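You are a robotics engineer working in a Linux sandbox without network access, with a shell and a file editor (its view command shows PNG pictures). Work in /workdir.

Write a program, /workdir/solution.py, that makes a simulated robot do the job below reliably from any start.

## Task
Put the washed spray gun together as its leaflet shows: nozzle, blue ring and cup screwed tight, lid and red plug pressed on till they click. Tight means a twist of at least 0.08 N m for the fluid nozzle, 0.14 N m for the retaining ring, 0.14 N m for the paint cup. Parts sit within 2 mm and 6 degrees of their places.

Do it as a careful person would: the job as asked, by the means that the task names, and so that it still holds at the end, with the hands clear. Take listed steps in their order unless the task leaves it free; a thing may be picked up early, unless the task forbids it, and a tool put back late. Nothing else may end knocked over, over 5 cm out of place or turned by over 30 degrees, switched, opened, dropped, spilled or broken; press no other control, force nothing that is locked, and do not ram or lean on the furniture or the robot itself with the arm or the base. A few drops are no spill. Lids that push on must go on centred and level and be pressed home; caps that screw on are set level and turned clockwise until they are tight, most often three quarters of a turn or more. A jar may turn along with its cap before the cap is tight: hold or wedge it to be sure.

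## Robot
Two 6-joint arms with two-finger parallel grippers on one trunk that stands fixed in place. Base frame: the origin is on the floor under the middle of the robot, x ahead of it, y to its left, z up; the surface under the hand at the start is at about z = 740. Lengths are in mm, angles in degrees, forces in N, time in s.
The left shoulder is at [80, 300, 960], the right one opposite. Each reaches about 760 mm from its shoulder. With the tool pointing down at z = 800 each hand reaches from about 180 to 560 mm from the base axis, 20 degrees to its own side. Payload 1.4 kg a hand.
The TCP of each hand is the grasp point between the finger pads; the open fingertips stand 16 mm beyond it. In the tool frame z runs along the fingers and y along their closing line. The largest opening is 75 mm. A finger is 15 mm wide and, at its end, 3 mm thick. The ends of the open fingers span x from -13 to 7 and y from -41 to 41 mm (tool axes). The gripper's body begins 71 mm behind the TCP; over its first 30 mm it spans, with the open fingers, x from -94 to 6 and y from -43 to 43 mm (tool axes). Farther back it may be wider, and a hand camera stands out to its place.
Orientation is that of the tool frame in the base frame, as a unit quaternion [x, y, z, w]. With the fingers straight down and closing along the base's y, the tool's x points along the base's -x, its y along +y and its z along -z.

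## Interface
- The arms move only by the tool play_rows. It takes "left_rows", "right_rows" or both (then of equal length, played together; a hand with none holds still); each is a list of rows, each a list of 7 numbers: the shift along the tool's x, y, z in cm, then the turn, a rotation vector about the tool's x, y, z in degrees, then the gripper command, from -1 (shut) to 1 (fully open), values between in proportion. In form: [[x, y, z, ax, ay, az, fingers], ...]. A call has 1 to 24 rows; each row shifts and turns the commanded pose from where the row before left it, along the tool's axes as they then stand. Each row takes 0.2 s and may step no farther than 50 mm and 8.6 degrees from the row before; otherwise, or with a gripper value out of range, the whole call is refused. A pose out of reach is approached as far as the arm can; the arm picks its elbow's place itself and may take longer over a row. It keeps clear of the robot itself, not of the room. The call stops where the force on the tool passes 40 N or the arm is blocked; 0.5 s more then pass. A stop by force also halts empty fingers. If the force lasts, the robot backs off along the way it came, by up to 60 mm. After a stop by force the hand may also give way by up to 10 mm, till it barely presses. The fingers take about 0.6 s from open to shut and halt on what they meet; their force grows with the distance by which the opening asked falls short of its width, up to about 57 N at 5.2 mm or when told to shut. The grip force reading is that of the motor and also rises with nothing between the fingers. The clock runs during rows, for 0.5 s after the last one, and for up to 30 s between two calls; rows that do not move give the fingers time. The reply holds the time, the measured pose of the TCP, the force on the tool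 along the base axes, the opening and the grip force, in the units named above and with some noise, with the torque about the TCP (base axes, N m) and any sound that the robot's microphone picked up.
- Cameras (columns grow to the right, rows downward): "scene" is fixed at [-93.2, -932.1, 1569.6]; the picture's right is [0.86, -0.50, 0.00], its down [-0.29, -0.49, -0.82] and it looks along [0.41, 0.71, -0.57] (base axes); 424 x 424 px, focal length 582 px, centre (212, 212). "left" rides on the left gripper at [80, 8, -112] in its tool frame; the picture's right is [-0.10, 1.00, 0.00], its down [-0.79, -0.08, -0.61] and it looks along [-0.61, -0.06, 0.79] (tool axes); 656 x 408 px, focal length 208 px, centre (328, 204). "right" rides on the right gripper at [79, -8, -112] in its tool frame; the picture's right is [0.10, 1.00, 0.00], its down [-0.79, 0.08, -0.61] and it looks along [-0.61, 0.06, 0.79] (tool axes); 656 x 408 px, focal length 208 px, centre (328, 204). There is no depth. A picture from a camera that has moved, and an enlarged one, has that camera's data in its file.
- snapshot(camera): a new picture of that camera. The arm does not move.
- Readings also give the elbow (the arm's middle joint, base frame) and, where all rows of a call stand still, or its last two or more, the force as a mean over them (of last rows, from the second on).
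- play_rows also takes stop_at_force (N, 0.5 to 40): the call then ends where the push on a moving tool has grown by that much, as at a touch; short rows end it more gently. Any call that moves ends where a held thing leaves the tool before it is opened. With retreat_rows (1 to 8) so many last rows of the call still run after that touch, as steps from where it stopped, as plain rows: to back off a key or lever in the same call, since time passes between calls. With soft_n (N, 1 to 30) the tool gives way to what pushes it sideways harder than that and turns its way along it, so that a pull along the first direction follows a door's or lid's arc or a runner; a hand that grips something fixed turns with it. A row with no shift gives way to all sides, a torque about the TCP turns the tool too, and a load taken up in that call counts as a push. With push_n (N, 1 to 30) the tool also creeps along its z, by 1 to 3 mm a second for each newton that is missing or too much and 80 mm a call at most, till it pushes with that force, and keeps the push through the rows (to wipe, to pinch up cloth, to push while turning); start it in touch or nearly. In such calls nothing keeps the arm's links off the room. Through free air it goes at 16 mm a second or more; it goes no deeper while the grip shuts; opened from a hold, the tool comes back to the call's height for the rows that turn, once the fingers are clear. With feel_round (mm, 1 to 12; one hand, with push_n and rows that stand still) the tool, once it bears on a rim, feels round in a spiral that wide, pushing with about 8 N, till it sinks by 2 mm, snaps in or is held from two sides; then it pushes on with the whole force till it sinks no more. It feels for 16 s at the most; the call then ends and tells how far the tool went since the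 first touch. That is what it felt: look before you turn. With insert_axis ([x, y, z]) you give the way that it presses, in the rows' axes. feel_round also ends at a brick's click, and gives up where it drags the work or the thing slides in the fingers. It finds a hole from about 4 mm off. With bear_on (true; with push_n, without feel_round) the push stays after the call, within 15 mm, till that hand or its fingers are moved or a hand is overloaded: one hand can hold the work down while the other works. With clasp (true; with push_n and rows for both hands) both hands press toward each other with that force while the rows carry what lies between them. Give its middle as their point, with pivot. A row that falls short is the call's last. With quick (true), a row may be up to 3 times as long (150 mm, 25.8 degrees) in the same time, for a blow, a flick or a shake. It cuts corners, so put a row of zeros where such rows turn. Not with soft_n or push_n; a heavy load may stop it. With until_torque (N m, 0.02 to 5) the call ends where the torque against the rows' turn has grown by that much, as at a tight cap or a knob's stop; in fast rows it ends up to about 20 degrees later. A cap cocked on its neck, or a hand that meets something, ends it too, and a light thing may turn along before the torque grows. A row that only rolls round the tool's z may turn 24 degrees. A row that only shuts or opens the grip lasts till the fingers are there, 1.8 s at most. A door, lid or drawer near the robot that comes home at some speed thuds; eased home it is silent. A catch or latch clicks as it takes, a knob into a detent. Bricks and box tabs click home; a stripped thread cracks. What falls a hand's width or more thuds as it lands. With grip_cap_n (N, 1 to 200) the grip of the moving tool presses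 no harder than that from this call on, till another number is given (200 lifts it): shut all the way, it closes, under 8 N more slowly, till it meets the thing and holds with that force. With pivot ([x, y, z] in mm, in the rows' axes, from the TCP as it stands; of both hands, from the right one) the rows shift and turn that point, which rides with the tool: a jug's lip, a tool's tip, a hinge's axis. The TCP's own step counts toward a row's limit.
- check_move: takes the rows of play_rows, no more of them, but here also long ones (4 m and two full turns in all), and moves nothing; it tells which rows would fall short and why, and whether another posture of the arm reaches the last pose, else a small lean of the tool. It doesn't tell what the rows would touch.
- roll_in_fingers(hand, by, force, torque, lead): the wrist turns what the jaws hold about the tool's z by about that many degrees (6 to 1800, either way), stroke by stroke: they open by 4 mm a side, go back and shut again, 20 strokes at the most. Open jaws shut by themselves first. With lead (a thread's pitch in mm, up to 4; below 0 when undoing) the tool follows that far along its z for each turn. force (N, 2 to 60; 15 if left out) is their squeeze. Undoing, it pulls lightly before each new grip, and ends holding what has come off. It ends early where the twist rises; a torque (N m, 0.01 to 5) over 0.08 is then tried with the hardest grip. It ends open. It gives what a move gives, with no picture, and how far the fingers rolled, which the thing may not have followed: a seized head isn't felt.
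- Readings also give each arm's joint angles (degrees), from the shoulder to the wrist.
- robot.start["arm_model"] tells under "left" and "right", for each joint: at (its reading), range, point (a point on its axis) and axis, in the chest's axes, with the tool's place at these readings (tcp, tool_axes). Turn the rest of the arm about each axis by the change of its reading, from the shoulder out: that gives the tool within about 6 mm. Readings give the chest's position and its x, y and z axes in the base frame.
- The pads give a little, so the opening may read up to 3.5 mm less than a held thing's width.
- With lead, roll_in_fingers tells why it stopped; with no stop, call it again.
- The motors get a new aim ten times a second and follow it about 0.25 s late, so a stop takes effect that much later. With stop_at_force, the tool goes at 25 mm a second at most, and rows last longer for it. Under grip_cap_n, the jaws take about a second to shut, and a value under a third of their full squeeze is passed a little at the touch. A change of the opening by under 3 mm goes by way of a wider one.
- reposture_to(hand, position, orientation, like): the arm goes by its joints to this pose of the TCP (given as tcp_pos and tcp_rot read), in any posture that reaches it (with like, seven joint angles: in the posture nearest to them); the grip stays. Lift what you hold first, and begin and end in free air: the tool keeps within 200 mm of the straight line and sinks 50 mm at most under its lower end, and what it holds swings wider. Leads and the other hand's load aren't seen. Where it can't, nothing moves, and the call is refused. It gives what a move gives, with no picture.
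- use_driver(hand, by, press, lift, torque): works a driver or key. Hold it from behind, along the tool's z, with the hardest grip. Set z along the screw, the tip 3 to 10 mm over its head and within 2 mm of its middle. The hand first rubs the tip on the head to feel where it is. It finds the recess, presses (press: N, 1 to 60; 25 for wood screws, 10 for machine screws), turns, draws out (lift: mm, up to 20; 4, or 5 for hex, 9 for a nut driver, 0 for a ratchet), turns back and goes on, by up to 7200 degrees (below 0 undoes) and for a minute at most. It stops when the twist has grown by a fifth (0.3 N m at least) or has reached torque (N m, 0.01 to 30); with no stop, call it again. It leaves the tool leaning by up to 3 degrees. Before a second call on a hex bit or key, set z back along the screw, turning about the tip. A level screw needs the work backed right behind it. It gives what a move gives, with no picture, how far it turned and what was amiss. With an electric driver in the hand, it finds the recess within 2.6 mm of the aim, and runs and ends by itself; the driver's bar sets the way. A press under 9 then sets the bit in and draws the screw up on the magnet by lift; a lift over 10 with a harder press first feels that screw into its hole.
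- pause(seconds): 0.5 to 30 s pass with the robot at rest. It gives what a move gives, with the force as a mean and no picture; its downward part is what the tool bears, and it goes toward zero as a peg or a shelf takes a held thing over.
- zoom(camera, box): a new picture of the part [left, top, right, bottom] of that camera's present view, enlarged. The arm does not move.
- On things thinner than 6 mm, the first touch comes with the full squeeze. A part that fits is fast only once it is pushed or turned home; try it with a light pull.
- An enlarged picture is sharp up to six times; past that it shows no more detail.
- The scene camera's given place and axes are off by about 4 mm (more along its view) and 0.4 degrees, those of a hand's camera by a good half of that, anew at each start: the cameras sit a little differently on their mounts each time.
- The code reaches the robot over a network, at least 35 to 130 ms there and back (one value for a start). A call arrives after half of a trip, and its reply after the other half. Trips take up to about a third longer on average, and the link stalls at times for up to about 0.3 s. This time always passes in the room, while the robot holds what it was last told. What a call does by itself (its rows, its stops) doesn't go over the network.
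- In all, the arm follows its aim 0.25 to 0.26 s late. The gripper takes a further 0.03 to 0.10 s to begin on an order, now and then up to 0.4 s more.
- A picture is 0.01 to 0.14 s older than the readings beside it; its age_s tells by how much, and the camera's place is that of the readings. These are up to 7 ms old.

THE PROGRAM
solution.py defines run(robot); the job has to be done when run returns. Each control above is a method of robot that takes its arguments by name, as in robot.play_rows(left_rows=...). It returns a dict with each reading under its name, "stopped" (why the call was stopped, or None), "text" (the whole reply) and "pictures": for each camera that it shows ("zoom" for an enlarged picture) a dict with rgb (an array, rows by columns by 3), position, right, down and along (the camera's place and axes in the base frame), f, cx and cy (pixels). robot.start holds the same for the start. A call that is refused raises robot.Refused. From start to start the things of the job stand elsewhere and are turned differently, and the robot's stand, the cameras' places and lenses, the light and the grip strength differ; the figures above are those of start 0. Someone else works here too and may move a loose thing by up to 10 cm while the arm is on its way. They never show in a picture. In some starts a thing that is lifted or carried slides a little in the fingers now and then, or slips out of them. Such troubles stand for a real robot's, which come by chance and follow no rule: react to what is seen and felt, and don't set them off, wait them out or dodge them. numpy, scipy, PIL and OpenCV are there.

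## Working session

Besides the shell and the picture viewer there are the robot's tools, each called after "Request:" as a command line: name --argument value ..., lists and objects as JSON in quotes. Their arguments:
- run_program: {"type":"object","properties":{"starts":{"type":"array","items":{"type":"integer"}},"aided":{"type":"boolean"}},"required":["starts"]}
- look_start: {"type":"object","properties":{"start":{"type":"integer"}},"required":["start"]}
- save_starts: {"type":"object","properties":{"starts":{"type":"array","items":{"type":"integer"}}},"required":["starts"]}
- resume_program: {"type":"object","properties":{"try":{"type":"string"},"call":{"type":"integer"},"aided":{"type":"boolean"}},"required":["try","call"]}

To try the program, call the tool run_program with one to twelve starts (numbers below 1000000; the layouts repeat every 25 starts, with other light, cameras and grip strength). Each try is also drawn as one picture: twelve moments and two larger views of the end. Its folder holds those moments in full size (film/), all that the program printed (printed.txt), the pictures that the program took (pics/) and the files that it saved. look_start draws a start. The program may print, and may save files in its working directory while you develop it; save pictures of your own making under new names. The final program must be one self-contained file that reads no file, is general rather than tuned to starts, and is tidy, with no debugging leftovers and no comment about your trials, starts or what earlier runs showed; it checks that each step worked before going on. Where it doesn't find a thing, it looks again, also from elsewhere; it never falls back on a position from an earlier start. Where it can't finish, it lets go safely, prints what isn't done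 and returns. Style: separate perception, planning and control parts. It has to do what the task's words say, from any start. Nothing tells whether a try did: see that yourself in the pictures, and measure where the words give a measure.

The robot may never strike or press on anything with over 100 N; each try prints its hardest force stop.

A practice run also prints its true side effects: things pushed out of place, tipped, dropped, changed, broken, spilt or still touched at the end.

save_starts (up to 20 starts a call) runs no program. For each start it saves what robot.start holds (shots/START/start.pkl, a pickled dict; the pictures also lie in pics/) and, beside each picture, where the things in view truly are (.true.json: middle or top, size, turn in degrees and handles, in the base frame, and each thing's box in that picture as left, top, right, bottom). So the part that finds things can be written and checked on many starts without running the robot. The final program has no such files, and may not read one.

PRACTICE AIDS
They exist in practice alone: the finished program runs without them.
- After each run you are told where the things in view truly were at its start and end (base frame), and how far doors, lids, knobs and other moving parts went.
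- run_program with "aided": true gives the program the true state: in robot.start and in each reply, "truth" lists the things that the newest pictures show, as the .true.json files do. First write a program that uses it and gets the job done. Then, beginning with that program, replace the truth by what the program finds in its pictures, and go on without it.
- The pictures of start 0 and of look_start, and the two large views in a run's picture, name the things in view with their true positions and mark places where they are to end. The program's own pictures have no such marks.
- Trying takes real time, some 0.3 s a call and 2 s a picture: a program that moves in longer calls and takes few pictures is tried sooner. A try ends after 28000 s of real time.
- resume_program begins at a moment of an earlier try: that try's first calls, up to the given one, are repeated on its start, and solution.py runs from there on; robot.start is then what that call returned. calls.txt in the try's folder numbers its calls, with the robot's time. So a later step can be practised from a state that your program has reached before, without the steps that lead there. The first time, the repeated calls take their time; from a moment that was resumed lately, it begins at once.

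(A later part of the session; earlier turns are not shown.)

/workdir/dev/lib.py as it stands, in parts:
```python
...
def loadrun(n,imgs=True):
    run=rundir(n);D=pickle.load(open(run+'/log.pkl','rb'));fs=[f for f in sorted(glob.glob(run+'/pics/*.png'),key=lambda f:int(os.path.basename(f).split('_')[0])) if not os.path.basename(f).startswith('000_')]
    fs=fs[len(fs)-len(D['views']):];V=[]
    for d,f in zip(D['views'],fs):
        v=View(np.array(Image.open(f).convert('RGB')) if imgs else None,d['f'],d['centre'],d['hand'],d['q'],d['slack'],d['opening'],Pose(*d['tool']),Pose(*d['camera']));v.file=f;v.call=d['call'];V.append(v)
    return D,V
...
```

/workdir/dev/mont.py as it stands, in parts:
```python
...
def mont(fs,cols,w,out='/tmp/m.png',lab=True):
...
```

```bash
cd /workdir; cat src/b_calib.py src/d_fit.py
```

```text
# =====================================================================================
# Perception: calibration of the arms from their own pictures
# =====================================================================================

def level_features(view):
    """Features of a picture, found after redrawing it as a level camera facing the bench would see it."""
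    f, size = 400.0, (1300, 820)
    facing = turn([0, 35, 0]) @ np.array([[0, 0, 1], [-1, 0, 0], [0, -1, 0.0]])
    u, v = np.meshgrid(np.arange(size[0]) - size[0] / 2, np.arange(size[1]) - size[1] / 2)
    pixels, depth = view.project(view.camera.p + np.dstack([u, v, np.full_like(u, f)]) @ facing.T)
    pixels[depth < 1] = -99
    pixels = np.clip(pixels, -99, 9999).astype(np.float32)
    grey = cv2.remap(cv2.cvtColor(view.rgb, cv2.COLOR_RGB2GRAY), pixels, None, cv2.INTER_CUBIC)
    free = cv2.remap((~hand_mask(view, 6)).astype(np.uint8), pixels, None, cv2.INTER_NEAREST)
    sift = cv2.SIFT_create(nfeatures=2000, contrastThreshold=0.015)
    found = {k.pt: k for k in sift.detect(grey, cv2.erode(free, np.ones((11, 11), np.uint8))) if 2.2 < k.size < 20}
    for k in found.values():
        k.angle = 0
    keys, descriptors = sift.compute(grey, list(found.values()))
    if len(keys) < 20:
        return None
    level = np.array([k.pt for k in keys]) - 0.25 - np.array(size) / 2
    rays = unit(np.c_[level, np.full(len(level), f)] @ facing.T)
    return level, view.project(view.camera.p + rays)[0], descriptors


def match_tracks(views):
    """Sightings (view, point, u, v) of points that three or more views show."""
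    features = [level_features(view) for view in views]
    parent = {}

    def root(key):
        while parent.setdefault(key, key) != key:
            parent[key] = key = parent[parent[key]]
        return key

    for i, a in enumerate(features):
        for j, b in enumerate(features[:i]):
            if a is None or b is None:
                continue
            gap = (a[2] ** 2).sum(1)[:, None] + (b[2] ** 2).sum(1) - 2 * a[2] @ b[2].T
            best, second = np.partition(gap, 1, axis=1)[:, :2].T
            other = gap.argmin(1)
            mine = np.flatnonzero((best < 0.6 * second) & (best < 230 ** 2) & (gap.argmin(0)[other] == np.arange(len(gap))))
            for _ in range(3):      # one flat surface after another
                if len(mine) < 10:
                    break
                _, fits = cv2.findHomography(a[0][mine], b[0][other[mine]], cv2.RANSAC, 2.5)
                if fits is None or fits.sum() < 9:
                    break
                for k in mine[fits[:, 0] > 0]:
                    first, last = root((i, k)), root((j, other[k]))
                    parent[first] = last
                mine = mine[fits[:, 0] == 0]
    groups = {}
    for key in list(parent):
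        groups.setdefault(root(key), []).append(key)
    tracks = [t for t in groups.values() if len(t) >= 3 and len({i for i, _ in t}) == len(t)]
    return np.array([(i, n, *features[i][1][k]) for n, track in enumerate(tracks) for i, k in track]).reshape(-1, 4)


def meeting_points(origins, rays, index, count):
    """For each index, the point nearest to its rays; drawn gently to half a metre along them."""
    across = np.eye(3) * (1 + 1e-3) - rays[:, :, None] * rays[:, None, :]
    lhs, rhs = np.zeros((count, 3, 3)), np.zeros((count, 3))
    np.add.at(lhs, index, across)
    np.add.at(rhs, index, (across @ (origins + 500 * rays)[..., None])[..., 0])
    return np.linalg.solve(lhs, rhs[..., None])[..., 0]


def calibrate(models, views, sightings):
    """Fits the arm models to the sightings by bundle adjustment and puts the views in their true places.

    Returns the points and each sighting's miss in pixels.
    """
    seen_in, index, pixels = sightings[:, 0].astype(int), sightings[:, 1].astype(int), sightings[:, 2:]
    count, size = index.max() + 1, len(ArmModel.PRIOR)
    origins = np.array([v.camera.p for v in views])[seen_in]
    points = meeting_points(origins, np.array([views[i].rays(px) for i, px in zip(seen_in, pixels)]), index, count)
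    prior = np.r_[ArmModel.PRIOR, ArmModel.PRIOR, np.zeros(6 * len(views))]
    spread = np.r_[ArmModel.SPREAD, ArmModel.SPREAD, np.tile([0.07, 0.03, 0.03, 0.04, 0.07, 0.07], len(views))]
    state = prior.copy()
    f = np.array([v.f for v in views])[seen_in]
    centre = np.array([v.centre for v in views])[seen_in]
    rounds = 22
    for step in range(rounds + 1):
        link = np.zeros((6 * len(views), len(state)))       # camera motion per unknown
        for n, hand in enumerate(HANDS):
            models[hand].params = state[n * size:(n + 1) * size].copy()
        for i, view in enumerate(views):
            model, first, own = models[view.hand], HANDS.index(view.hand) * size, 2 * size + 6 * i
            angles = model.true_angles(view.q, view.slack) + state[own:own + 6]
            view.tool = model.chain.pose(angles)
            view.camera = view.tool @ model.mount()
            jac = model.chain.jacobian(angles, view.camera.p)
            rows = link[6 * i:6 * i + 6]
            rows[:, own:own + 6] = jac
            rows[:, first:first + 10] = jac @ model.error_basis(view.q, view.slack)
            rows[:3, first + 10:first + 13] = rows[3:, first + 13:first + 16] = view.tool.R
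        axes = np.array([v.camera.R for v in views])[seen_in]
        offset = points[index] - np.array([v.camera.p for v in views])[seen_in]
        local = np.einsum("nij,ni->nj", axes, offset)
        depth = np.maximum(local[:, 2:], 20)
        miss = f[:, None] * local[:, :2] / depth + centre - pixels
        if step == rounds:
            return points, np.linalg.norm(miss, axis=1)
        weight = 1 / (1 + (miss ** 2).sum(1) / max(0.4, 25 * 0.7 ** step) ** 2) / max(0.35, 5 * 0.7 ** step) ** 2
        by_point = np.concatenate([np.tile(np.eye(2), (len(f), 1, 1)), -(local[:, :2] / depth)[..., None]], 2)
        by_point = (f[:, None] / depth)[..., None] * by_point @ axes.transpose(0, 2, 1)
        by_camera = np.concatenate([-by_point, by_point @ skew(offset) * RAD], 2)
        wp, wc = (j.transpose(0, 2, 1) * weight[:, None, None] for j in (by_point, by_camera))
        h_point, g_point = np.tile(np.eye(3) * 2e-5, (count, 1, 1)), np.zeros((count, 3))
        h_camera, g_camera = np.zeros((len(views), 6, len(views), 6)), np.zeros((len(views), 6))
        mixed = np.zeros((len(views), 6, count, 3))
        np.add.at(h_point, index, wp @ by_point)
        np.add.at(g_point, index, (wp @ miss[..., None])[..., 0])
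        np.add.at(h_camera, (seen_in, slice(None), seen_in), wc @ by_camera)
        np.add.at(g_camera, seen_in, (wc @ miss[..., None])[..., 0])
        mixed[seen_in, :, index] = wc @ by_point
        mixed = mixed.reshape(-1, count, 3)
        inverse = np.linalg.inv(h_point)
        through = np.einsum("cpi,pij->cpj", mixed, inverse).reshape(len(mixed), -1)
        reduced = h_camera.reshape(len(mixed), -1) - through @ mixed.reshape(len(mixed), -1).T
        pull = spread ** -2.0
        pull[2 * size:] /= 1 + (state[2 * size:] / (2.5 * spread[2 * size:])) ** 2      # a lone odd view counts little
        gradient = link.T @ (g_camera.ravel() - through @ g_point.ravel()) + (state - prior) * pull
        change = -np.linalg.solve(link.T @ reduced @ link + np.diag(pull), gradient)
        state += change
        points = points - (inverse @ (g_point + np.einsum("cpi,c->pi", mixed, link @ change))[..., None])[..., 0]


# =====================================================================================
# Perception: fitting the outline of a shape to pictures
# =====================================================================================

@dataclass(eq=False)
class Shape:
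    """A turned body: its cross-section as (radius, height) corners, going out and up round the solid.

    rims names the corners that show as edges, soft those that show only in outline; lines are further straight edges; blocks are
    boxes (low corner, high corner) that stand on it. Its edges repeat every `period` degrees.
    """
    profile: list
    rims: tuple
    soft: tuple = ()
    lines: np.ndarray = field(default_factory=lambda: np.zeros((0, 2, 3)))
    blocks: tuple = ()
    period: float = 0.0
    plain: tuple = ()       # sides of the profile whose outline is not to be used

    CELL = 0.1

    def __post_init__(self):
        self.profile = np.array(self.profile, float)
        corners = np.vstack([self.profile[:, 1:], np.reshape(self.blocks, (-1, 3))[:, 2:], self.lines.reshape(-1, 3)[:, 2:]])
        self.radius = max(self.profile[:, 0].max(), np.linalg.norm(self.lines[..., :2], axis=-1).max(initial=0))
        self.bottom, self.top = corners.min(), corners.max()
        self.middle = np.array([0, 0, (self.bottom + self.top) / 2])
        self.reach = np.hypot(self.radius, (self.top - self.bottom) / 2)
        cells = np.round((self.profile - [0, self.bottom]) / self.CELL).astype(np.int32) + [0, 1]
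        self.solid = np.zeros(cells.max(0)[::-1] + 3, np.uint8)
        cv2.fillPoly(self.solid, [cells], 1)
        self.core = cv2.erode(self.solid, np.ones((5, 5), np.uint8))

    def contains(self, local, core=False):
        table = self.core if core else self.solid
        row = np.clip(np.round((local[..., 2] - self.bottom) / self.CELL).astype(int) + 1, 0, len(table) - 1)
        column = np.minimum(np.round(np.hypot(local[..., 0], local[..., 1]) / self.CELL).astype(int), table.shape[1] - 1)
        inside = table[row, column] > 0
        for low, high in self.blocks:
            inside |= ((local > np.add(low, 0.2 * core)) & (local < np.subtract(high, 0.2 * core))).all(-1)
        return inside

    def distance(self, local):
        """From points in the shape's frame to its turned body; negative inside."""
        flat = np.c_[np.hypot(local[:, 0], local[:, 1]), local[:, 2]][:, None] - self.profile
        sides = np.roll(self.profile, -1, 0) - self.profile
        along = np.clip((flat * sides).sum(2) / (sides ** 2).sum(1), 0, 1)
        gap = np.linalg.norm(flat - along[..., None] * sides, axis=2).min(1)
        return np.where(self.contains(local), -gap, gap)

    def hides(self, local, eye, core=False):
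        """Which points, in the shape's frame, lie behind it as seen from the eye."""
        way = unit(eye - local)
        nearest = ((self.middle - local) * way).sum(-1)
        steps = np.maximum(nearest - self.reach, 0.3)[:, None] + np.linspace(0, 2 * self.reach, 120)
        return self.contains(local[:, None] + way[:, None] * steps[..., None], core).any(1)

    def outline(self, eye, spacing):
        """Points and directions of the edges that the eye, in the shape's frame, sees."""
        points, ways = [], []
        sides = np.roll(self.profile, -1, 0) - self.profile
        for n, (r, z) in enumerate(self.profile):
            a = np.linspace(0, 2 * np.pi, max(12, int(2 * np.pi * r / spacing)), endpoint=False)
            if n not in self.rims:      # a soft corner shows only where the surface turns away from the eye
                out = eye[0] * np.cos(a) + eye[1] * np.sin(a) - r
                facing = [dz * out - dr * (eye[2] - z) > 0 for dr, dz in sides[[n - 1, n]]]
                a = a[(facing[0] != facing[1]) & (n in self.soft)]
            points.append(np.c_[r * np.cos(a), r * np.sin(a), np.full(len(a), z)])
            ways.append(np.c_[-np.sin(a), np.cos(a), np.zeros(len(a))])
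        lines = list(self.lines)
        for n, ((r0, z0), (r1, z1)) in enumerate(zip(self.profile, self.profile[1:])):
            if z1 - z0 > 0.5 and n not in self.plain:
                cosine = (r0 + (r1 - r0) / (z1 - z0) * (eye[2] - z0)) / max(np.hypot(*eye[:2]), 1e-6)
                for a in np.arctan2(eye[1], eye[0]) + np.array([1, -1]) * np.arccos(cosine) if abs(cosine) < 0.95 else ():
                    lines.append(np.array([[r * np.cos(a), r * np.sin(a), z] for r, z in ((r0, z0), (r1, z1))]))
        for a, b in lines:
            count = max(1, int(np.linalg.norm(b - a) / spacing))
            points.append(a + (b - a) * ((np.arange(count) + 0.5) / count)[:, None])
            ways.append(np.tile(unit(b - a), (count, 1)))
        points, ways = np.vstack(points), np.vstack(ways)
        seen = ~self.hides(points, eye, core=True)
        return points[seen], ways[seen]


@dataclass
class Body:
    shape: Shape
    pose: Pose

    @property
    def middle(self):
        return self.pose.out(self.shape.middle)

    @property
    def axis(self):
        return self.pose.R[:, 2]


def upright(place, yaw=0.0):
    return Pose(np.array(place, float), turn([0, 0, yaw]))


def behind_hand(view, points, clearance=1.0):
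    """Which points the camera's own hand hides."""
    local, eye = view.tool.into(points), view.tool.into(view.camera.p)
    hidden = np.zeros(len(local), bool)
    for solid in hand_solids(view.opening):
        faces = ConvexHull(solid).equations
        at_eye, at_point = faces[:, :3] @ eye + faces[:, 3] - clearance, local @ faces[:, :3].T + faces[:, 3] - clearance
        with np.errstate(divide="ignore", invalid="ignore"):
            crossing = at_eye / (at_eye - at_point)
        enters = np.where(at_eye > 0, np.where(at_point > 0, np.inf, crossing), 0).max(1)
        leaves = np.where((at_eye <= 0) & (at_point > 0), crossing, 1).min(1)
        hidden |= enters < leaves
    return hidden


def seen_outline(view, body, spacing, others=(), clearance=1.0):
    """The body's edge points in the base frame that the view shows, their pixels and the edge normals there."""
    local, ways = body.shape.outline(body.pose.into(view.camera.p), spacing)
    points = body.pose.out(local)
    pixels, depth = view.project(points)
    along = view.project(points + 0.05 * ways @ body.pose.R.T)[0] - pixels
    keep = (depth > 20) & view.shows(pixels, 3) & (np.linalg.norm(along, axis=1) > 0.01 * view.f / np.abs(depth))
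    keep &= ~behind_hand(view, points, clearance)
    for other in others:
        keep &= ~other.shape.hides(other.pose.into(points), other.pose.into(view.camera.p))
    along = unit(along[keep])
    return points[keep], pixels[keep], np.c_[along[:, 1], -along[:, 0]]


def toned(view, blur):
    """The picture with its dark tones spread, smoothed."""
    return cv2.GaussianBlur(np.sqrt(view.rgb.astype(np.float32) + 6), (0, 0), blur)


def sample(image, pixels):
    return cv2.remap(image, pixels.astype(np.float32), None, cv2.INTER_LINEAR, borderMode=cv2.BORDER_REPLICATE)


class EdgeMap:
    """How strongly an edge of each direction runs through each place of a view, from 0 to 1."""
    BINS = 12

    def __init__(self, view, shrink):
        self.shrink = max(1.0, shrink)
        image = toned(view, 0.7 * self.shrink)
        size = (np.array(image.shape[1::-1]) / self.shrink).astype(int)
        image = sample(image, np.dstack(np.meshgrid(np.arange(size[0]), np.arange(size[1]))) * self.shrink)
        gx, gy = (cv2.Sobel(image, -1, dx, 1 - dx, scale=1 / 8) for dx in (1, 0))
        across = [np.linalg.norm(gx * np.cos(a) + gy * np.sin(a), axis=2) for a in np.arange(self.BINS) * np.pi / self.BINS]
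        faint = max(0.12, 3 * np.percentile(across[0], 40))
        maps = []
        for n in range(self.BINS):
            clean = np.maximum(across[n] - 1.5 * across[(n + self.BINS // 2) % self.BINS], 0)
            maps.append(np.pad(clean / (clean + faint), 1))
        self.maps = np.array(maps)

    def scores(self, pixels, normals, shifts):
        """The mean response of an outline under each of these shifts (pixels)."""
        bins = np.round(np.arctan2(normals[:, 1], normals[:, 0]) / np.pi * self.BINS).astype(int) % self.BINS
        cells = np.round((pixels + shifts[:, None]) / self.shrink).astype(int) + 1
        cells = np.clip(cells, 0, np.array(self.maps.shape[:0:-1]) - 1)
        return self.maps[bins, cells[..., 1], cells[..., 0]].mean(1)


def search(view, bodies, span, others=(), level=False):
    """The best of these trial bodies, moved by up to `span` to where its outline meets the most edges.

    It is moved across the line of sight, or with `level` at its own height. Returns it and its score.
    """
    scale = view.f / view.project(bodies[0].middle)[1]
    cell = float(np.clip(bodies[0].shape.reach / 28, 0.35, 1.0))
    edges = EdgeMap(view, scale * cell)
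    count = int(np.ceil(span * scale / edges.shrink))
    grid = np.dstack(np.meshgrid(*[np.arange(-count, count + 1)] * 2)).reshape(-1, 2)
    shifts = grid[np.hypot(*grid.T) <= count] * edges.shrink
    best, best_score = None, 0.0
    for body in bodies:
        _, pixels, normals = seen_outline(view, body, 2.5 * cell, others)
        if len(pixels) < 12:
            continue
        scores = edges.scores(pixels, normals, shifts)
        if scores.max() > best_score:
            pixel = view.project(body.middle)[0] + shifts[scores.argmax()]
            if level:
                middle = view.on_level(pixel, body.middle[2])
            else:
                middle = view.camera.p + view.rays(pixel) * np.linalg.norm(body.middle - view.camera.p)
            best, best_score = Body(body.shape, body.pose.shifted(middle - body.middle)), scores.max()
    return best, best_score


def edge_candidates(image, pixels, normals, reach, width):
    """For each outline point, the offsets along its normal and the strengths of its three best edges."""
    offsets = np.arange(-np.ceil(reach) - 1.5, np.ceil(reach) + 2, 0.5)
    line = pixels[:, None] + normals[:, None] * offsets[:, None]
    along = np.c_[-normals[:, 1], normals[:, 0]][:, None]
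    colours = sum(sample(image, line + along * s * width) for s in (-1, -0.5, 0, 0.5, 1)) / 5
    slope = np.linalg.norm(colours[:, 2:] - colours[:, :-2], axis=2)
    before, here, after = slope[:, :-2], slope[:, 1:-1], slope[:, 2:]
    peaks = np.where((here > before) & (here >= after), here, 0)
    top = np.argsort(-peaks, axis=1)[:, :3]
    before, here, after, peaks = (np.take_along_axis(a, top, 1) for a in (before, here, after, peaks))
    finer = 0.25 * (after - before) / np.maximum(2 * here - before - after, 1e-6)
    faint = max(0.05, 2.5 * np.percentile(slope, 30))
    return offsets[2:-2][top] + np.clip(finer, -0.25, 0.25), peaks ** 2 / (peaks ** 2 + faint ** 2)


@dataclass
class Fit:
    body: Body
    support: float      # the share of the outline that lies on edges
    count: int          # how many outline points were in sight
    doubt: np.ndarray   # covariance of the shift of its middle and of its turn


def refine(views, body, spread, others=(), reach=1.5):
    """Moves the body till its outline lies on the views' edges.

    spread: how far its middle may shift along x, y, z and it may turn about them. reach: how far to look for edges.
    """
    first = body
    spread = np.array(spread, float) * [1, 1, 1, 1, 1, bool(body.shape.period)] + 1e-4
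    spacing = float(np.clip(body.shape.reach / 30, 0.35, 1.0))
    scales = [view.f / view.project(body.middle)[1] for view in views]
    images = [toned(view, float(np.clip(0.13 * scale, 0.7, 1.2))) for view, scale in zip(views, scales)]
    for wide in (reach, 0.6 * reach, 0.6, 0.45):
        rows, offsets, strengths, tolerance = [], [], [], []
        for view, image, scale in zip(views, images, scales):
            points, pixels, normals = seen_outline(view, body, spacing, others)
            if len(points) == 0:
                continue
            local = view.camera.into(points)
            pull = np.c_[normals, -(normals * local[:, :2]).sum(1) / local[:, 2]] / local[:, 2:] @ view.camera.R.T * view.f / scale
            rows.append(np.c_[pull, np.cross(points - body.middle, pull) * RAD])
            found, strength = edge_candidates(image, pixels, normals, max(wide * scale, 2), 0.5 * spacing * scale)
            offsets.append(found / scale)
            strengths.append(strength)
            tolerance.append(np.full(len(points), max(0.12, 0.45 / scale)))
        if sum(map(len, rows)) < 10:
            return Fit(first, 0.0, 0, np.diag(spread ** 2))
        rows, offsets, strengths, tolerance = (np.concatenate(a) for a in (rows, offsets, strengths, tolerance))
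        so_far = np.r_[body.middle - first.middle, rotvec(body.pose.R @ first.pose.R.T)]
        change = np.zeros(6)
        for share in (0.6, 0.45, 0.33, 0.25, 0.18, 0.18):
            sigma = np.maximum(tolerance, share * wide)[:, None]
            likely = strengths * np.exp(-0.5 * ((offsets - (rows @ change)[:, None]) / sigma) ** 2)
            weights = likely / (likely.sum(1, keepdims=True) + 0.15) / (3 * sigma) ** 2
            information = rows.T @ (rows * weights.sum(1)[:, None]) + np.diag(spread ** -2)
            change = np.linalg.solve(information, rows.T @ (weights * offsets).sum(1) - so_far / spread ** 2)
        body = Body(body.shape, body.pose.turned(change[3:], body.middle).shifted(change[:3]))
    near = np.abs(offsets - (rows @ change)[:, None]) < 2 * tolerance[:, None]
    return Fit(body, float((strengths * near).max(1).mean()), len(rows), np.linalg.inv(information))
```

```bash
cd /workdir; cat src/m_control.py dev/lib.py dev/rec.py dev/e3.py dev/known1.py dev/dims.py
```

```text
# =====================================================================================
# Control: one arm
# =====================================================================================

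class Trouble(Exception):
    """A step did not go as it should."""


def blend(a, b, t):
    return Pose(a.p + t * (b.p - a.p), turn(t * rotvec(b.R @ a.R.T)) @ a.R)


def eased(count):
    """Shares of a way, one for each row, that start and end gently."""
    speeds = np.minimum(1.0, np.minimum(np.arange(1, count + 1), np.arange(count, 0, -1)) / 2.5)
    return np.cumsum(speeds) / speeds.sum()


class Arm:
    """Moves one hand in true coordinates, and takes its pictures."""
    FULL_OPENING = 75.0
    FRICTION = np.array([0.06, 0.2, 0.2, 0.33, 0.26, 0.28])     # how far each joint trails its aim

    def __init__(self, robot, hand):
        self.robot, self.hand = robot, hand
        self.model = ArmModel(robot.start, hand)
        self.chain = self.model.chain
        self.q, self.slack = self.chain.at.copy(), np.zeros(6)
        self.read(robot.start)
        self.aim = self.q.copy()            # the joint angles last commanded
        self.sag = np.zeros(6)              # what the aim needs beyond that to hold a joint in place
        self.grip = 2 * self.opening / self.FULL_OPENING - 1

    def read(self, reply):
        self.reply = reply
        read = Pose(np.array(reply[self.hand + "_tcp_pos"]), Rotation.from_quat(reply[self.hand + "_tcp_rot"]).as_matrix())
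        coarse = np.array(reply[self.hand + "_joint angles"])[Chain.USED]
        q = self.chain.solve(read, coarse)
        self.moved_to(coarse if q is None else q)
        self.opening = reply[self.hand + "_opening"]
        self.force = np.array(reply[self.hand + "_force"])
        self.torque = np.array(reply[self.hand + "_wrist_torque"])

    def moved_to(self, q):
        """Each link trails its motor within the joint's play."""
        self.slack = np.clip(self.slack - (q - self.q) / ArmModel.PRIOR[9], -1, 1)
        self.q = q

    @property
    def tool(self):
        return self.model.tool(self.q, self.slack)

    def play(self, aims, rest=0, **options):
        """Commands these joint angles, a row each. Returns why it stopped short, or None."""
        aims = list(aims) + [aims[-1] if len(aims) else self.aim] * rest
        for first in range(0, len(aims), 24):
            rows, before = [], self.chain.pose(self.aim)
            for q in aims[first:first + 24]:
                pose = self.chain.pose(q)
                step = before.inverse() @ pose
                rows.append([float(v) for v in (*step.p / 10, *rotvec(step.R), np.clip(self.grip, -1, 1))])
                before, self.aim = pose, q
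            self.read(self.robot.play_rows(**{self.hand + "_rows": rows}, **options))
            stopped = self.reply["stopped"] or ("out of reach" if "out of reach" in self.reply["text"] else None)
            if stopped:
                self.aim = self.q.copy()
                return stopped
        return None

    def joint_rows(self, start, goal, step=40.0, swing=7.5):
        for count in range(1, 200):
            aims = [start + t * (goal - start) for t in eased(count)]
            poses = [self.chain.pose(q) for q in [start] + aims]
            if all(np.linalg.norm(b.p - a.p) <= step and np.linalg.norm(rotvec(b.R @ a.R.T)) <= swing
                   for a, b in zip(poses, poses[1:])):
                return aims

    def go_joints(self, goal, rest=0, step=40.0):
        """A move through free air; where the joints come to rest tells how much they sag."""
        way = goal - self.q
        lead = np.sign(way) * self.FRICTION
        stopped = self.play(self.joint_rows(self.aim, goal + self.sag + lead, step), rest)
        if not stopped:
            self.sag += 0.5 * (goal - self.q) * (np.abs(way) > 1)
        return stopped

    def angles_for(self, goal, guess=None):
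        """The motor angles for a true pose that is approached from where the arm stands."""
        q = self.model.motor_angles(goal, self.q if guess is None else guess, self.slack)
        if q is None or self.chain.margin(q) < 1.5:
            raise Trouble("a pose is out of reach")
        way = self.model.true_angles(q, self.slack) - self.model.true_angles(self.q, self.slack)
        slack = np.where(np.abs(way) > 0.03, -np.sign(way), self.slack)
        return q + self.model.true_angles(q, self.slack) - self.model.true_angles(q, slack)

    def follow(self, poses, extra=0.0, rest=0, **options):
        """Takes the tool through true poses, a row each, leading each joint by its friction."""
        aims, before = [], self.q
        for pose in poses:
            q = self.angles_for(pose, before)
            lead = np.clip((q - before) / 0.03, -1, 1) * self.FRICTION
            aims.append(q + self.sag + lead + extra)
            before = q
        return self.play(aims, rest, **options)

    def go_line(self, goal, speed=100.0, start=None, **options):
        """A straight move at about this speed (mm a second)."""
        start = start or self.tool
        count = max(np.linalg.norm(goal.p - start.p) / (0.2 * speed), np.linalg.norm(rotvec(goal.R @ start.R.T)) / 6)
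        return self.follow([blend(start, goal, t) for t in eased(int(np.ceil(count + 1.5)))], **options)

    def settle(self, goal, point=FINGER_CORNER, across=0.35, height=1.2, tilt=1.2, tries=10):
        """Brings a point of the tool to its place in the goal pose against the joints' friction.

        The last millimetres go by the wrist, whose joints stick the least. Returns the miss.
        """
        pushed = np.zeros(6)
        for _ in range(tries):
            tool = self.tool
            miss, twist = goal.out(point) - tool.out(point), rotvec(goal.R @ tool.R.T)
            if np.hypot(*miss[:2]) < across and abs(miss[2]) < height and np.hypot(*twist[:2]) < tilt:
                break
            jac = self.chain.jacobian(self.q, self.chain.pose(self.q).out(point))
            way = np.zeros(6)
            way[3:5] = np.linalg.solve(jac[:2, 3:5], miss[:2])
            left = np.r_[miss, twist] - jac @ way
            if abs(left[2]) > height or np.hypot(*left[3:5]) > tilt or abs(left[5]) > 2:
                way = self.angles_for(goal) - self.q
            way[np.abs(way) < 0.02] = 0
            sense = np.sign(way)
            fresh = self.q + self.sag + sense * 0.8 * self.FRICTION
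            self.play([np.where((sense == pushed) & (sense != 0), self.aim, fresh) + way])
            pushed = sense
        return goal.out(point) - self.tool.out(point)

    def set_opening(self, opening):
        self.grip = float(np.clip(2 * opening / self.FULL_OPENING - 1, -1, 1))
        self.play([self.aim], rest=2, grip_cap_n=200)

    def squeeze(self, force):
        self.grip = -1.0
        self.play([self.aim], rest=2, grip_cap_n=force)

    def picture(self, box=None):
        """A view from the hand's camera, enlarged to the box if one is given."""
        if box is None:
            picture = self.robot.snapshot(camera=self.hand)["pictures"][self.hand]
        else:
            picture = self.robot.zoom(camera=self.hand, box=[int(round(v)) for v in box])["pictures"]["zoom"]
        q = self.chain.solve(camera_pose(picture) @ self.model.given_mount.inverse(), self.q)
        if q is not None:
            self.moved_to(q)
        tool = self.tool
        return View(np.asarray(picture["rgb"]), picture["f"], np.array([picture["cx"], picture["cy"]]) - 0.5, self.hand,
                    self.q.copy(), self.slack.copy(), self.opening, tool, tool @ self.model.mount())

    def wide_view(self):
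        """The camera's whole view as it stands, without taking a picture."""
        picture, tool = self.robot.start["pictures"][self.hand], self.tool
        return View(np.asarray(picture["rgb"]), picture["f"], np.array([picture["cx"], picture["cy"]]) - 0.5, self.hand,
                    self.q, self.slack, self.opening, tool, tool @ self.model.mount())

    def picture_of(self, point, radius):
        """An enlarged view of the ball round a point."""
        wide = self.wide_view()
        height, width = wide.rgb.shape[:2]
        ball = point + radius * np.vstack([wide.camera.R.T, -wide.camera.R.T])
        pixels = wide.project(ball)[0]
        low, high = pixels.min(0), pixels.max(0)
        half = np.array([width, height]) / 2 * np.clip(((high - low) / [width, height]).max(), 1 / 6, 0.98)
        middle = np.clip((low + high) / 2, half, [width, height] - half)
        return self.picture([*(middle - half), *(middle + half)])
import glob,pickle,json,os,sys,time
_ns=globals()
for _f in sorted(glob.glob('/workdir/src/*.py')): exec(compile(open(_f).read(),_f,'exec'),_ns)
from PIL import Image
np.set_printoptions(precision=2,suppress=True,linewidth=200)
sys.path.insert(0,'/workdir/dev')
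from mont import mont
def lastrun(): return sorted(glob.glob('/workdir/runs/*'))[-1]
def rundir(n): return glob.glob(f'/workdir/runs/{int(n):03d}_*')[0]
def loadrun(n,imgs=True):
    run=rundir(n);D=pickle.load(open(run+'/log.pkl','rb'));fs=[f for f in sorted(glob.glob(run+'/pics/*.png'),key=lambda f:int(os.path.basename(f).split('_')[0])) if not os.path.basename(f).startswith('000_')]
    fs=fs[len(fs)-len(D['views']):];V=[]
    for d,f in zip(D['views'],fs):
        v=View(np.array(Image.open(f).convert('RGB')) if imgs else None,d['f'],d['centre'],d['hand'],d['q'],d['slack'],d['opening'],Pose(*d['tool']),Pose(*d['camera']));v.file=f;v.call=d['call'];V.append(v)
    return D,V
def draw(v,bodies,others=(),col=(255,0,255),up=1,crop=None):
    im=cv2.resize(v.rgb,None,fx=up,fy=up,interpolation=cv2.INTER_CUBIC)
    for b in bodies:
        _,px,_=seen_outline(v,b,.7,[o for o in list(others)+list(bodies) if o is not b])
        for p in (px+.5)*up-.5: cv2.circle(im,tuple(np.round(p*16).astype(int).tolist()),16,col,-1,cv2.LINE_AA,4)
    if crop:
        c,d=v.project(bodies[0].middle);r=crop*v.f/d*up;c=c*up
        im=cv2.warpAffine(im,np.array([[1,0,r-c[0]],[0,1,r-c[1]]]),(int(2*r),int(2*r)))
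    return im

import pickle
np.set_printoptions(precision=2,suppress=True,linewidth=200)
LOG=[];VIEWS=[]
class Rec:
    def __init__(s,robot): s.r=robot; s.start=robot.start; s.Refused=robot.Refused; s.truth=robot.start.get('truth')
    def __getattr__(s,n):
        f=getattr(s.r,n)
        def g(**k):
            o=f(**k)
            LOG.append((n,k,{a:b for a,b in o.items() if a!='pictures'}))
            if 'truth' in o: s.truth=o['truth']
            return o
        return g
_pic=Arm.picture
def _picture(s,box=None):
    v=_pic(s,box); v.call=len(LOG); VIEWS.append(v); return v
Arm.picture=_picture
def dump(**extra):
    vs=[dict(f=v.f,centre=v.centre,hand=v.hand,q=v.q,slack=v.slack,opening=v.opening,tool=(v.tool.p,v.tool.R),camera=(v.camera.p,v.camera.R),call=v.call) for v in VIEWS]
    pickle.dump(dict(log=LOG,views=vs,**extra),open('log.pkl','wb'))
CAL=[(330,300,960,-10,45,0),(370,150,1030,-25,55,50),(290,130,920,-5,50,-50),(330,430,980,-45,50,60),(480,340,1000,-30,40,-40),(540,260,1010,0,60,25),(280,250,1060,15,40,-30),(330,220,880,-50,35,20),(450,420,1040,-15,65,-20),(340,80,1040,-45,45,0)]
def do_calib(R,arms):
    V=[]
    for h,A in arms.items():
        s=SIDE[h]
        for x,y,z,hd,ln,ro in CAL:
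            q=A.chain.solve(Pose(np.array([x,s*y,z*1.]),tool_axes(s*hd,ln,s*ro)),A.aim)
            if q is None or A.chain.margin(q)<3: print('skip',h,x,y,z,q);continue
            r=A.go_joints(q,1)
            if r: print(r)
            V.append(A.picture())
        park(A)
    S=match_tracks(V);X,r=calibrate({h:a.model for h,a in arms.items()},V,S)
    print(len(S),np.percentile(r,[50,90]),*[a.model.params for a in arms.values()],sep='\n')
def park(A):
    A.go_joints(A.chain.solve(Pose(np.array([300,SIDE[A.hand]*360,980.]),tool_axes(SIDE[A.hand]*10,25)),A.aim))
def look(A,P,az,el,dist,off=12,rad=30):
    P=np.array(P,float);d=np.array([np.cos(az*RAD)*np.cos(el*RAD),np.sin(az*RAD)*np.cos(el*RAD),-np.sin(el*RAD)])
    M=tool_axes(az,90-el+off-37.6);g=Pose(P-d*dist-M@A.model.mount().p,M)
    q=A.model.motor_angles(g,A.aim)
    if q is None or A.chain.margin(q)<3: print('no',P,az,el);return
    up=A.model.motor_angles(Pose(np.array([330,SIDE[A.hand]*200,990.]),tool_axes(-SIDE[A.hand]*20,35)),A.aim)
    A.go_joints(up);r=A.go_joints(q,1)
    if r: print(r)
    A.picture_of(P,rad)

def known1(arms):
    P={'left': [-0.0133, 0.3749, -0.079, 1.5298, -1.1337, -1.0766, 0.0311, 0.0373, 0.3429, 0.1212, 2.7552, 0.7898, 0.6799, 0.0472, -0.1101, -0.0082], 'right': [0.5648, 0.2145, -0.1236, 1.4071, 2.1592, -3.4354, 0.0321, 0.0376, 0.3538, 0.1174, 0.4087, -0.3363, 0.1472, -0.1332, -0.1221, -0.0086]}
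    for h,a in arms.items():
        a.model.params=np.array(P[h]);a.model.stand=Pose(np.array([26.394, 6.851, -3.035]),turn([0.1039, -1.1496, -0.1102]))
import sys;sys.path.insert(0,'dev')
from lib import *
D,V=loadrun(8);D7,V7=loadrun(7)
exec(open('dev/known1.py').read())
class O: pass
o=O();o.model=O();known1({'left':o});ST=o.model.stand
for v in V7: v.tool=ST@v.tool;v.camera=ST@v.camera
def hexl(af,z0,z1):
    c=np.array([[np.cos(a),np.sin(a)] for a in np.radians(np.arange(0,420,60))])*af/np.sqrt(3)
    return np.array([[[*c[i],z],[*c[i+1],z]] for i in range(6) for z in (z0,z1)]+[[[*c[i],z0],[*c[i],z1]] for i in range(6)])
def horns(x0,x1,x2,x3,w,z0,z1):
    L=[]
    for s in (1,-1):
        for y in (w,-w): L+=[[(s*x0,y,z0),(s*x1,y,z1)],[(s*x3,y,z0),(s*x2,y,z1)],[(s*x1,y,z1),(s*x2,y,z1)]]
        L+=[[(s*x,w,z1),(s*x,-w,z1)] for x in (x1,x2)]
    return np.array(L,float)
M={
'gasket':(lambda h,c,b,c2:Shape([(b,0),(16.5,0),(16.5,h-c),(16.5-c,h),(b+c2,h),(b,h-c2)],(1,3,4)),[4,.4,7.3,.8],(455,142,756),[V[0],V[1],V7[18],V7[19]]),
'baffle':(lambda h,c,b,c2:Shape([(b,0),(16.5,0),(16.5,h-c),(16.5-c,h),(b+c2,h),(b,h-c2)],(1,3,4)),[8.6,.4,7.3,.5],(381,163,740),[V[2],V[3],V7[20],V7[21]]),
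'cap':(lambda h,r,z,r2,z2,b,x0,x1,x2,x3,w,z1:Shape([(b,0),(16.5,0),(16.5,h),(r,h),(r,z),(r2,z2),(b,z2)],(1,2,3,5,6),horns(x0,x1,x2,x3,w,z2,z1),(((x0+1,-w,z2),(x2,w,z1)),((-x2,-w,z2),(-x0-1,w,z1))),180),[3,14,21,12,25,2,7,11,13,14,3,35],(569,129,740),[V[4],V[5],V7[22]]),
'nozzle':(lambda h,r,z,r2,z2,z3:Shape([(0,0),(9.4,0),(9.4,h),(r,h),(r,z),(r2,z2),(r2,z3),(0,z3)],(3,6),hexl(19,0,h),(),60,(1,)),[10,8.3,11.5,1.3,19.5,22],(511,225,740),[V[6],V[7],V7[23],V7[24]]),
'ring':(lambda c,z,r,h,b:Shape([(18.5,0),(22-c,0),(22,c),(22,z),(r,h),(b,h),(b,h-3),(18.5,h-3)],(2,4,5)),[1,19,19.3,24,14.6],(605,232,740),[V[8],V[9],V7[25]]),
'filter':(lambda z0,z,r:Shape([(0,z0),(6,z0),(6,z),(r,28),(0,28)],(1,3)),[9,26,4.5],(535,-235,751),[V[16],V[17],V7[34],V7[35]]),
'plug':(lambda z0,z,r:Shape([(0,z0),(7,z0),(7,z),(r,18),(0,18)],(1,3)),[6,16.5,5.5],(620,-225,746),[V[20],V[21],V7[38]]),
'cup':(lambda r0,z0,z,b:Shape([(9,0),(r0,0),(r0,z0),(25,z),(25,85),(b,85),(b,z),(9,z0)],(3,4,5)),[11,14,32,23.6],(535,-290,748),[V[18],V[19],V7[36],V7[37]]),
'strainer':(lambda r0,z,h,b,r1:Shape([(0,0),(r1,0),(r0,2),(r0,z),(25,z),(25,h),(b,h),(b,2),(0,2)],(2,4,5,6)),[22,13,21,18.5,20],(331,-219,740),[V[22],V7[39],V7[40]]),
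'lid':(lambda z,r,h,r2,h2,b,b2:Shape([(25.5,0),(28.5,0),(28.5,z),(r,h),(r2,h),(r2,h2),(b,h2),(b2,h2-1),(b2,14),(25.5,14)],(1,2,3,4,5,6)),[16,26.5,18,7,22,4,3],(360,-335,740),[V[23],V7[41],V7[42]]),
'head':(lambda r,z,r1,z1,r2,z2,r3,z3,r4,z4:Shape([(0,-35),(18,-35),(r4,z4),(r3,z3),(7,z3),(7,z2),(r2,z1),(3.7,z1),(3.7,z),(r,0),(0,0)],(3,4,6,9),plain=(1,7)),[3,-2,0,-8,5.6,-9.5,16.8,-20.7,18,-22.5],(473.5,-59.5,921),[V[10],V[11],V[12],V[13],V7[27],V7[30]]),
'inlet':(lambda r,b,z,r2:Shape([(0,-30),(r2,-30),(r2,z),(6.7,z),(6.7,-2),(r,0),(b,0),(b-.5,-.5),(b-.5,-14),(0,-14)],(2,5,6),plain=(3,)),[6,4.7,-12.2,10.5],(474.7,-144.8,868.5),[V[14],V[15],V7[32]]),
}
ims=[]
for n in sys.argv[1:]:
    fn,p,c,vs=M[n];p=np.array(p,float);s=fn(*p);B=[]
    for v in vs:
        b,_=search(v,[Body(s,upright(c,y)) for y in (np.arange(0,s.period,6) if s.period else [0])],5);B.append(b.pose)
    I=[toned(v,.9) for v in vs];B0=list(B)
    def score(s,sig):
        t=0
        for v,im,b in zip(vs,I,B):
            _,px,nn=seen_outline(v,Body(s,b),.6);sc=v.f/v.project(b.p)[1];o,st=edge_candidates(im,px,nn,3*sig*sc+1,1.5)
            t+=(st*np.exp(-.5*(o/sc/sig)**2)).max(1).mean()
        return t/len(vs)
    for sig in (.6,.4,.3,.2,.15,.12):
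        B=[refine([v],Body(s,b),[1,1,1,.3,.3,5],reach=3*sig+.3).body.pose for v,b in zip(vs,B)]
        for k in range(len(p)):
            tr=[p+np.eye(len(p))[k]*d*sig for d in (0,-1.5,-.7,-.3,.3,.7,1.5)];p=tr[int(np.argmax([score(fn(*t),sig)+(1e-3 if j==0 else 0) for j,t in enumerate(tr)]))]
        s=fn(*p)
    print(n,p,round(score(s,.2),2),*[b.p-c for b in B],[round(bearing(b.R[:,0])) for b in B] if s.period else '')
    ims+=[draw(v,[Body(s,b)],crop=s.reach*1.05)[::-1,::-1].copy() for v,b in list(zip(vs,B))[:2]]
mont(ims,6,280,out=f'/tmp/m_{sys.argv[1]}.png')
```

```bash
cd /workdir; ls runs; ls runs/008*; ls runs/008*/pics | head -40; cat dev/mont.py; cat dev/e6run.py; ls shots/0 shots/0/pics; cat shots/0/pics/000_scene.true.json | head -c 2500
```

```text
002_start0
003_start1
004_start1
005_start1
006_start1
007_start1
008_start1
009_start1
010_start1
calls.txt
film
film.png
log.pkl
pics
printed.txt
solution.py
000_left.json
000_left.png
000_right.json
000_right.png
000_scene.json
000_scene.png
005_zoom.json
005_zoom.png
008_zoom.json
008_zoom.png
012_zoom.json
012_zoom.png
016_zoom.json
016_zoom.png
019_zoom.json
019_zoom.png
023_zoom.json
023_zoom.png
027_zoom.json
027_zoom.png
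031_zoom.json
031_zoom.png
035_zoom.json
035_zoom.png
039_zoom.json
039_zoom.png
043_zoom.json
043_zoom.png
047_zoom.json
047_zoom.png
052_zoom.json
052_zoom.png
056_zoom.json
056_zoom.png
059_zoom.json
059_zoom.png
063_zoom.json
063_zoom.png
067_zoom.json
067_zoom.png
import sys,glob
from PIL import Image,ImageDraw
def mont(fs,cols,w,out='/tmp/m.png',lab=True):
    ims=[Image.open(f).convert('RGB') if isinstance(f,str) else Image.fromarray(f) for f in fs]
    h=max(int(w*i.size[1]/i.size[0]) for i in ims)
    W=Image.new('RGB',(w*cols,h*((len(ims)+cols-1)//cols)))
    for i,m in enumerate(ims):
        m=m.resize((w,int(w*m.size[1]/m.size[0])),Image.LANCZOS)
        if lab: ImageDraw.Draw(m).text((2,2),fs[i].split('/')[-1][:-4] if isinstance(fs[i],str) else str(i),fill=(255,255,0))
        W.paste(m,(w*(i%cols),h*(i//cols)))
    W.save(out)
if __name__=='__main__':
    mont(sys.argv[3:],int(sys.argv[1]),int(sys.argv[2]))
def run(robot):
    R=Rec(robot);arms={h:Arm(R,h) for h in HANDS};L,A=arms['left'],arms['right'];known1(arms)
    park(A);rng=np.random.default_rng(0);T=[]
    for k in range(8):
        g=Pose(np.array([478,-55,975.])+rng.normal(size=3)*3,tool_axes(-41,38))
        L.go_joints(L.angles_for(g.shifted(np.array([-30,30,30.]))));L.go_line(g);e0=g.p-L.tool.p;n=len(LOG)
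        m=L.settle(g);n=len(LOG)-n;s=L.tool;out=[]
        for d in ((4,8,12,16) if k%2 else (16,)):
            L.go_line(s.shifted(-UP*d),speed=15,start=s.shifted(-UP*(d-4 if k%2 else 0)));out.append(s.p-UP*d-L.tool.p)
        print(np.round(e0,1),n,m,*np.round(out,1))
    print('sag',L.sag)
    L.set_opening(0)
    L.go_joints(L.angles_for(Pose(np.array([380,150,900.]),tool_axes(-20,35))))
    g=Pose(np.array([400,260,770.]),tool_axes(0,35));L.go_joints(L.angles_for(g.shifted(UP*30)));L.go_line(g);L.settle(g)
    for d in (6,10,14,18,22,26,30,34):
        r=L.follow([g.shifted(-UP*d)],rest=3);t=L.tool
        J=L.chain.jacobian(L.q);tau=J[:3].T@L.force/RAD/1000+J[3:].T@L.torque
        print(d,r,t.out(FINGER_CORNER),L.force,'e',L.aim-L.q,'tau',tau)
    L.go_line(g);L.settle(g);print(L.aim-L.q)
    r=L.go_line(g.shifted(-UP*30),speed=15,stop_at_force=8);print(r,L.tool.out(FINGER_CORNER),L.force)
    L.play([L.aim],rest=3);print(L.tool.out(FINGER_CORNER),L.force)
    for d in (0,10,0,10): L.go_line(g.shifted(UP*d));print(g.p+UP*d-L.tool.p,L.force)
    dump()
shots/0:
pics
start.pkl

shots/0/pics:
000_left.json
000_left.png
000_left.true.json
000_right.json
000_right.png
000_right.true.json
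000_scene.json
000_scene.png
000_scene.true.json
{"time_s": 0.0, "things": [{"name": "head gasket", "centre": [455.0, 142.0, 758.0], "size": [33.0, 33.0, 4.0], "yaw": -90.0, "tilt": 0, "foot_top_z": [756.0, 760.0], "box": [176, 196, 189, 205]}, {"name": "air baffle", "centre": [368.0, 195.0, 744.0], "size": [33.0, 33.0, 9.0], "yaw": -90.0, "tilt": 0, "foot_top_z": [740.0, 749.0]}, {"name": "air cap", "centre": [609.0, 91.0, 757.0], "size": [33.0, 33.0, 35.0], "yaw": -103.0, "tilt": 0, "foot_top_z": [740.0, 775.0], "box": [240, 185, 251, 203]}, {"name": "stick filter", "centre": [535.0, -235.0, 765.0], "size": [12.0, 12.0, 28.0], "yaw": -90.0, "tilt": 0, "foot_top_z": [751.0, 779.0], "box": [298, 268, 304, 277]}, {"name": "paint strainer", "centre": [372.0, -153.0, 750.0], "size": [50.0, 50.0, 21.0], "yaw": -53.0, "tilt": 0, "foot_top_z": [740.0, 761.0], "box": [202, 271, 226, 293]}, {"name": "fluid nozzle", "centre": [651.0, 167.0, 751.0], "size": [19.0, 22.0, 22.0], "yaw": -76.0, "tilt": 0, "foot_top_z": [740.0, 762.0], "box": [238, 174, 246, 183]}, {"name": "retaining ring", "centre": [553.0, 162.0, 752.0], "size": [44.0, 44.0, 24.0], "yaw": -94.0, "tilt": 0, "foot_top_z": [740.0, 764.0], "box": [203, 180, 220, 196]}, {"name": "paint cup", "centre": [535.0, -290.0, 790.0], "size": [50.0, 50.0, 85.0], "yaw": -90.0, "tilt": 0, "foot_top_z": [748.0, 833.0], "box": [306, 255, 334, 294]}, {"name": "cup lid", "centre": [330.0, -319.0, 751.0], "size": [57.0, 57.0, 22.0], "yaw": -71.0, "tilt": 0, "foot_top_z": [740.0, 762.0], "box": [225, 329, 256, 358]}, {"name": "vent plug", "centre": [620.0, -225.0, 755.0], "size": [14.0, 14.0, 18.0], "yaw": -90.0, "tilt": 0, "foot_top_z": [746.0, 764.0]}, {"name": "holly diamond", "centre": [500.0, 300.0, 746.0], "size": [76.0, 32.0, 13.0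], "yaw": -7.0, "tilt": 0, "foot_top_z": [740.0, 753.0]}, {"name": "walnut diamond", "centre": [495.0, 370.0, 746.0], "size": [76.0, 32.0, 13.0], "yaw": 5.0, "tilt": 0, "foot_top_z": [740.0, 753.0]}, {"name": "walnut diamond", "centre": [610.0, 300.0, 746.0], "size": [76.0, 32.0, 13.0], "yaw": 3.0, "tilt": 0, "foot_top_z": [740.0, 753.0], "box": [193, 156, 216, 167]}, {"name": "holly diamond", "centre": [605.0, 370.0, 746.0], "size": [76.0, 32.0, 13.0], "yaw": -4.0, "tilt": 0, "foot_top_z": [740.0, 753.0]}, {"name": "padauk square", "centre": [705.0, 295.0, 746.0], "size": [41.0, 41.0, 13.0], "yaw": -95.0, "tilt": 0, "foot_top_z": [740.0, 753.0], "box": [224, 147, 244, 160]}, {"name": "candle stand top", "centre": [590.0, 545.0, 753.0], "s
```

View /workdir/start0/pics/000_scene.png

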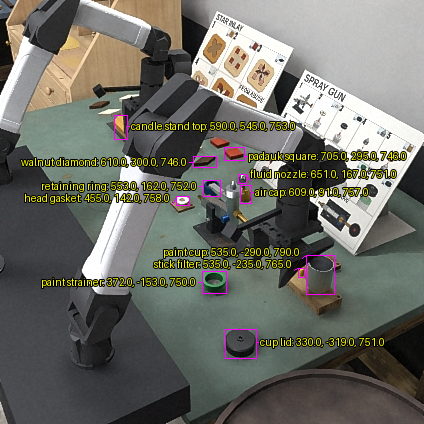

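```bash
cd /workdir; cat > /tmp/a.py <<'E'
import sys;sys.path.insert(0,'/workdir/dev')
from lib import *
D,V=loadrun(8)
mont([v.rgb[::-1,::-1].copy() for v in V],5,320)
E
python3 /tmp/a.py
```

```text
(no output)
```

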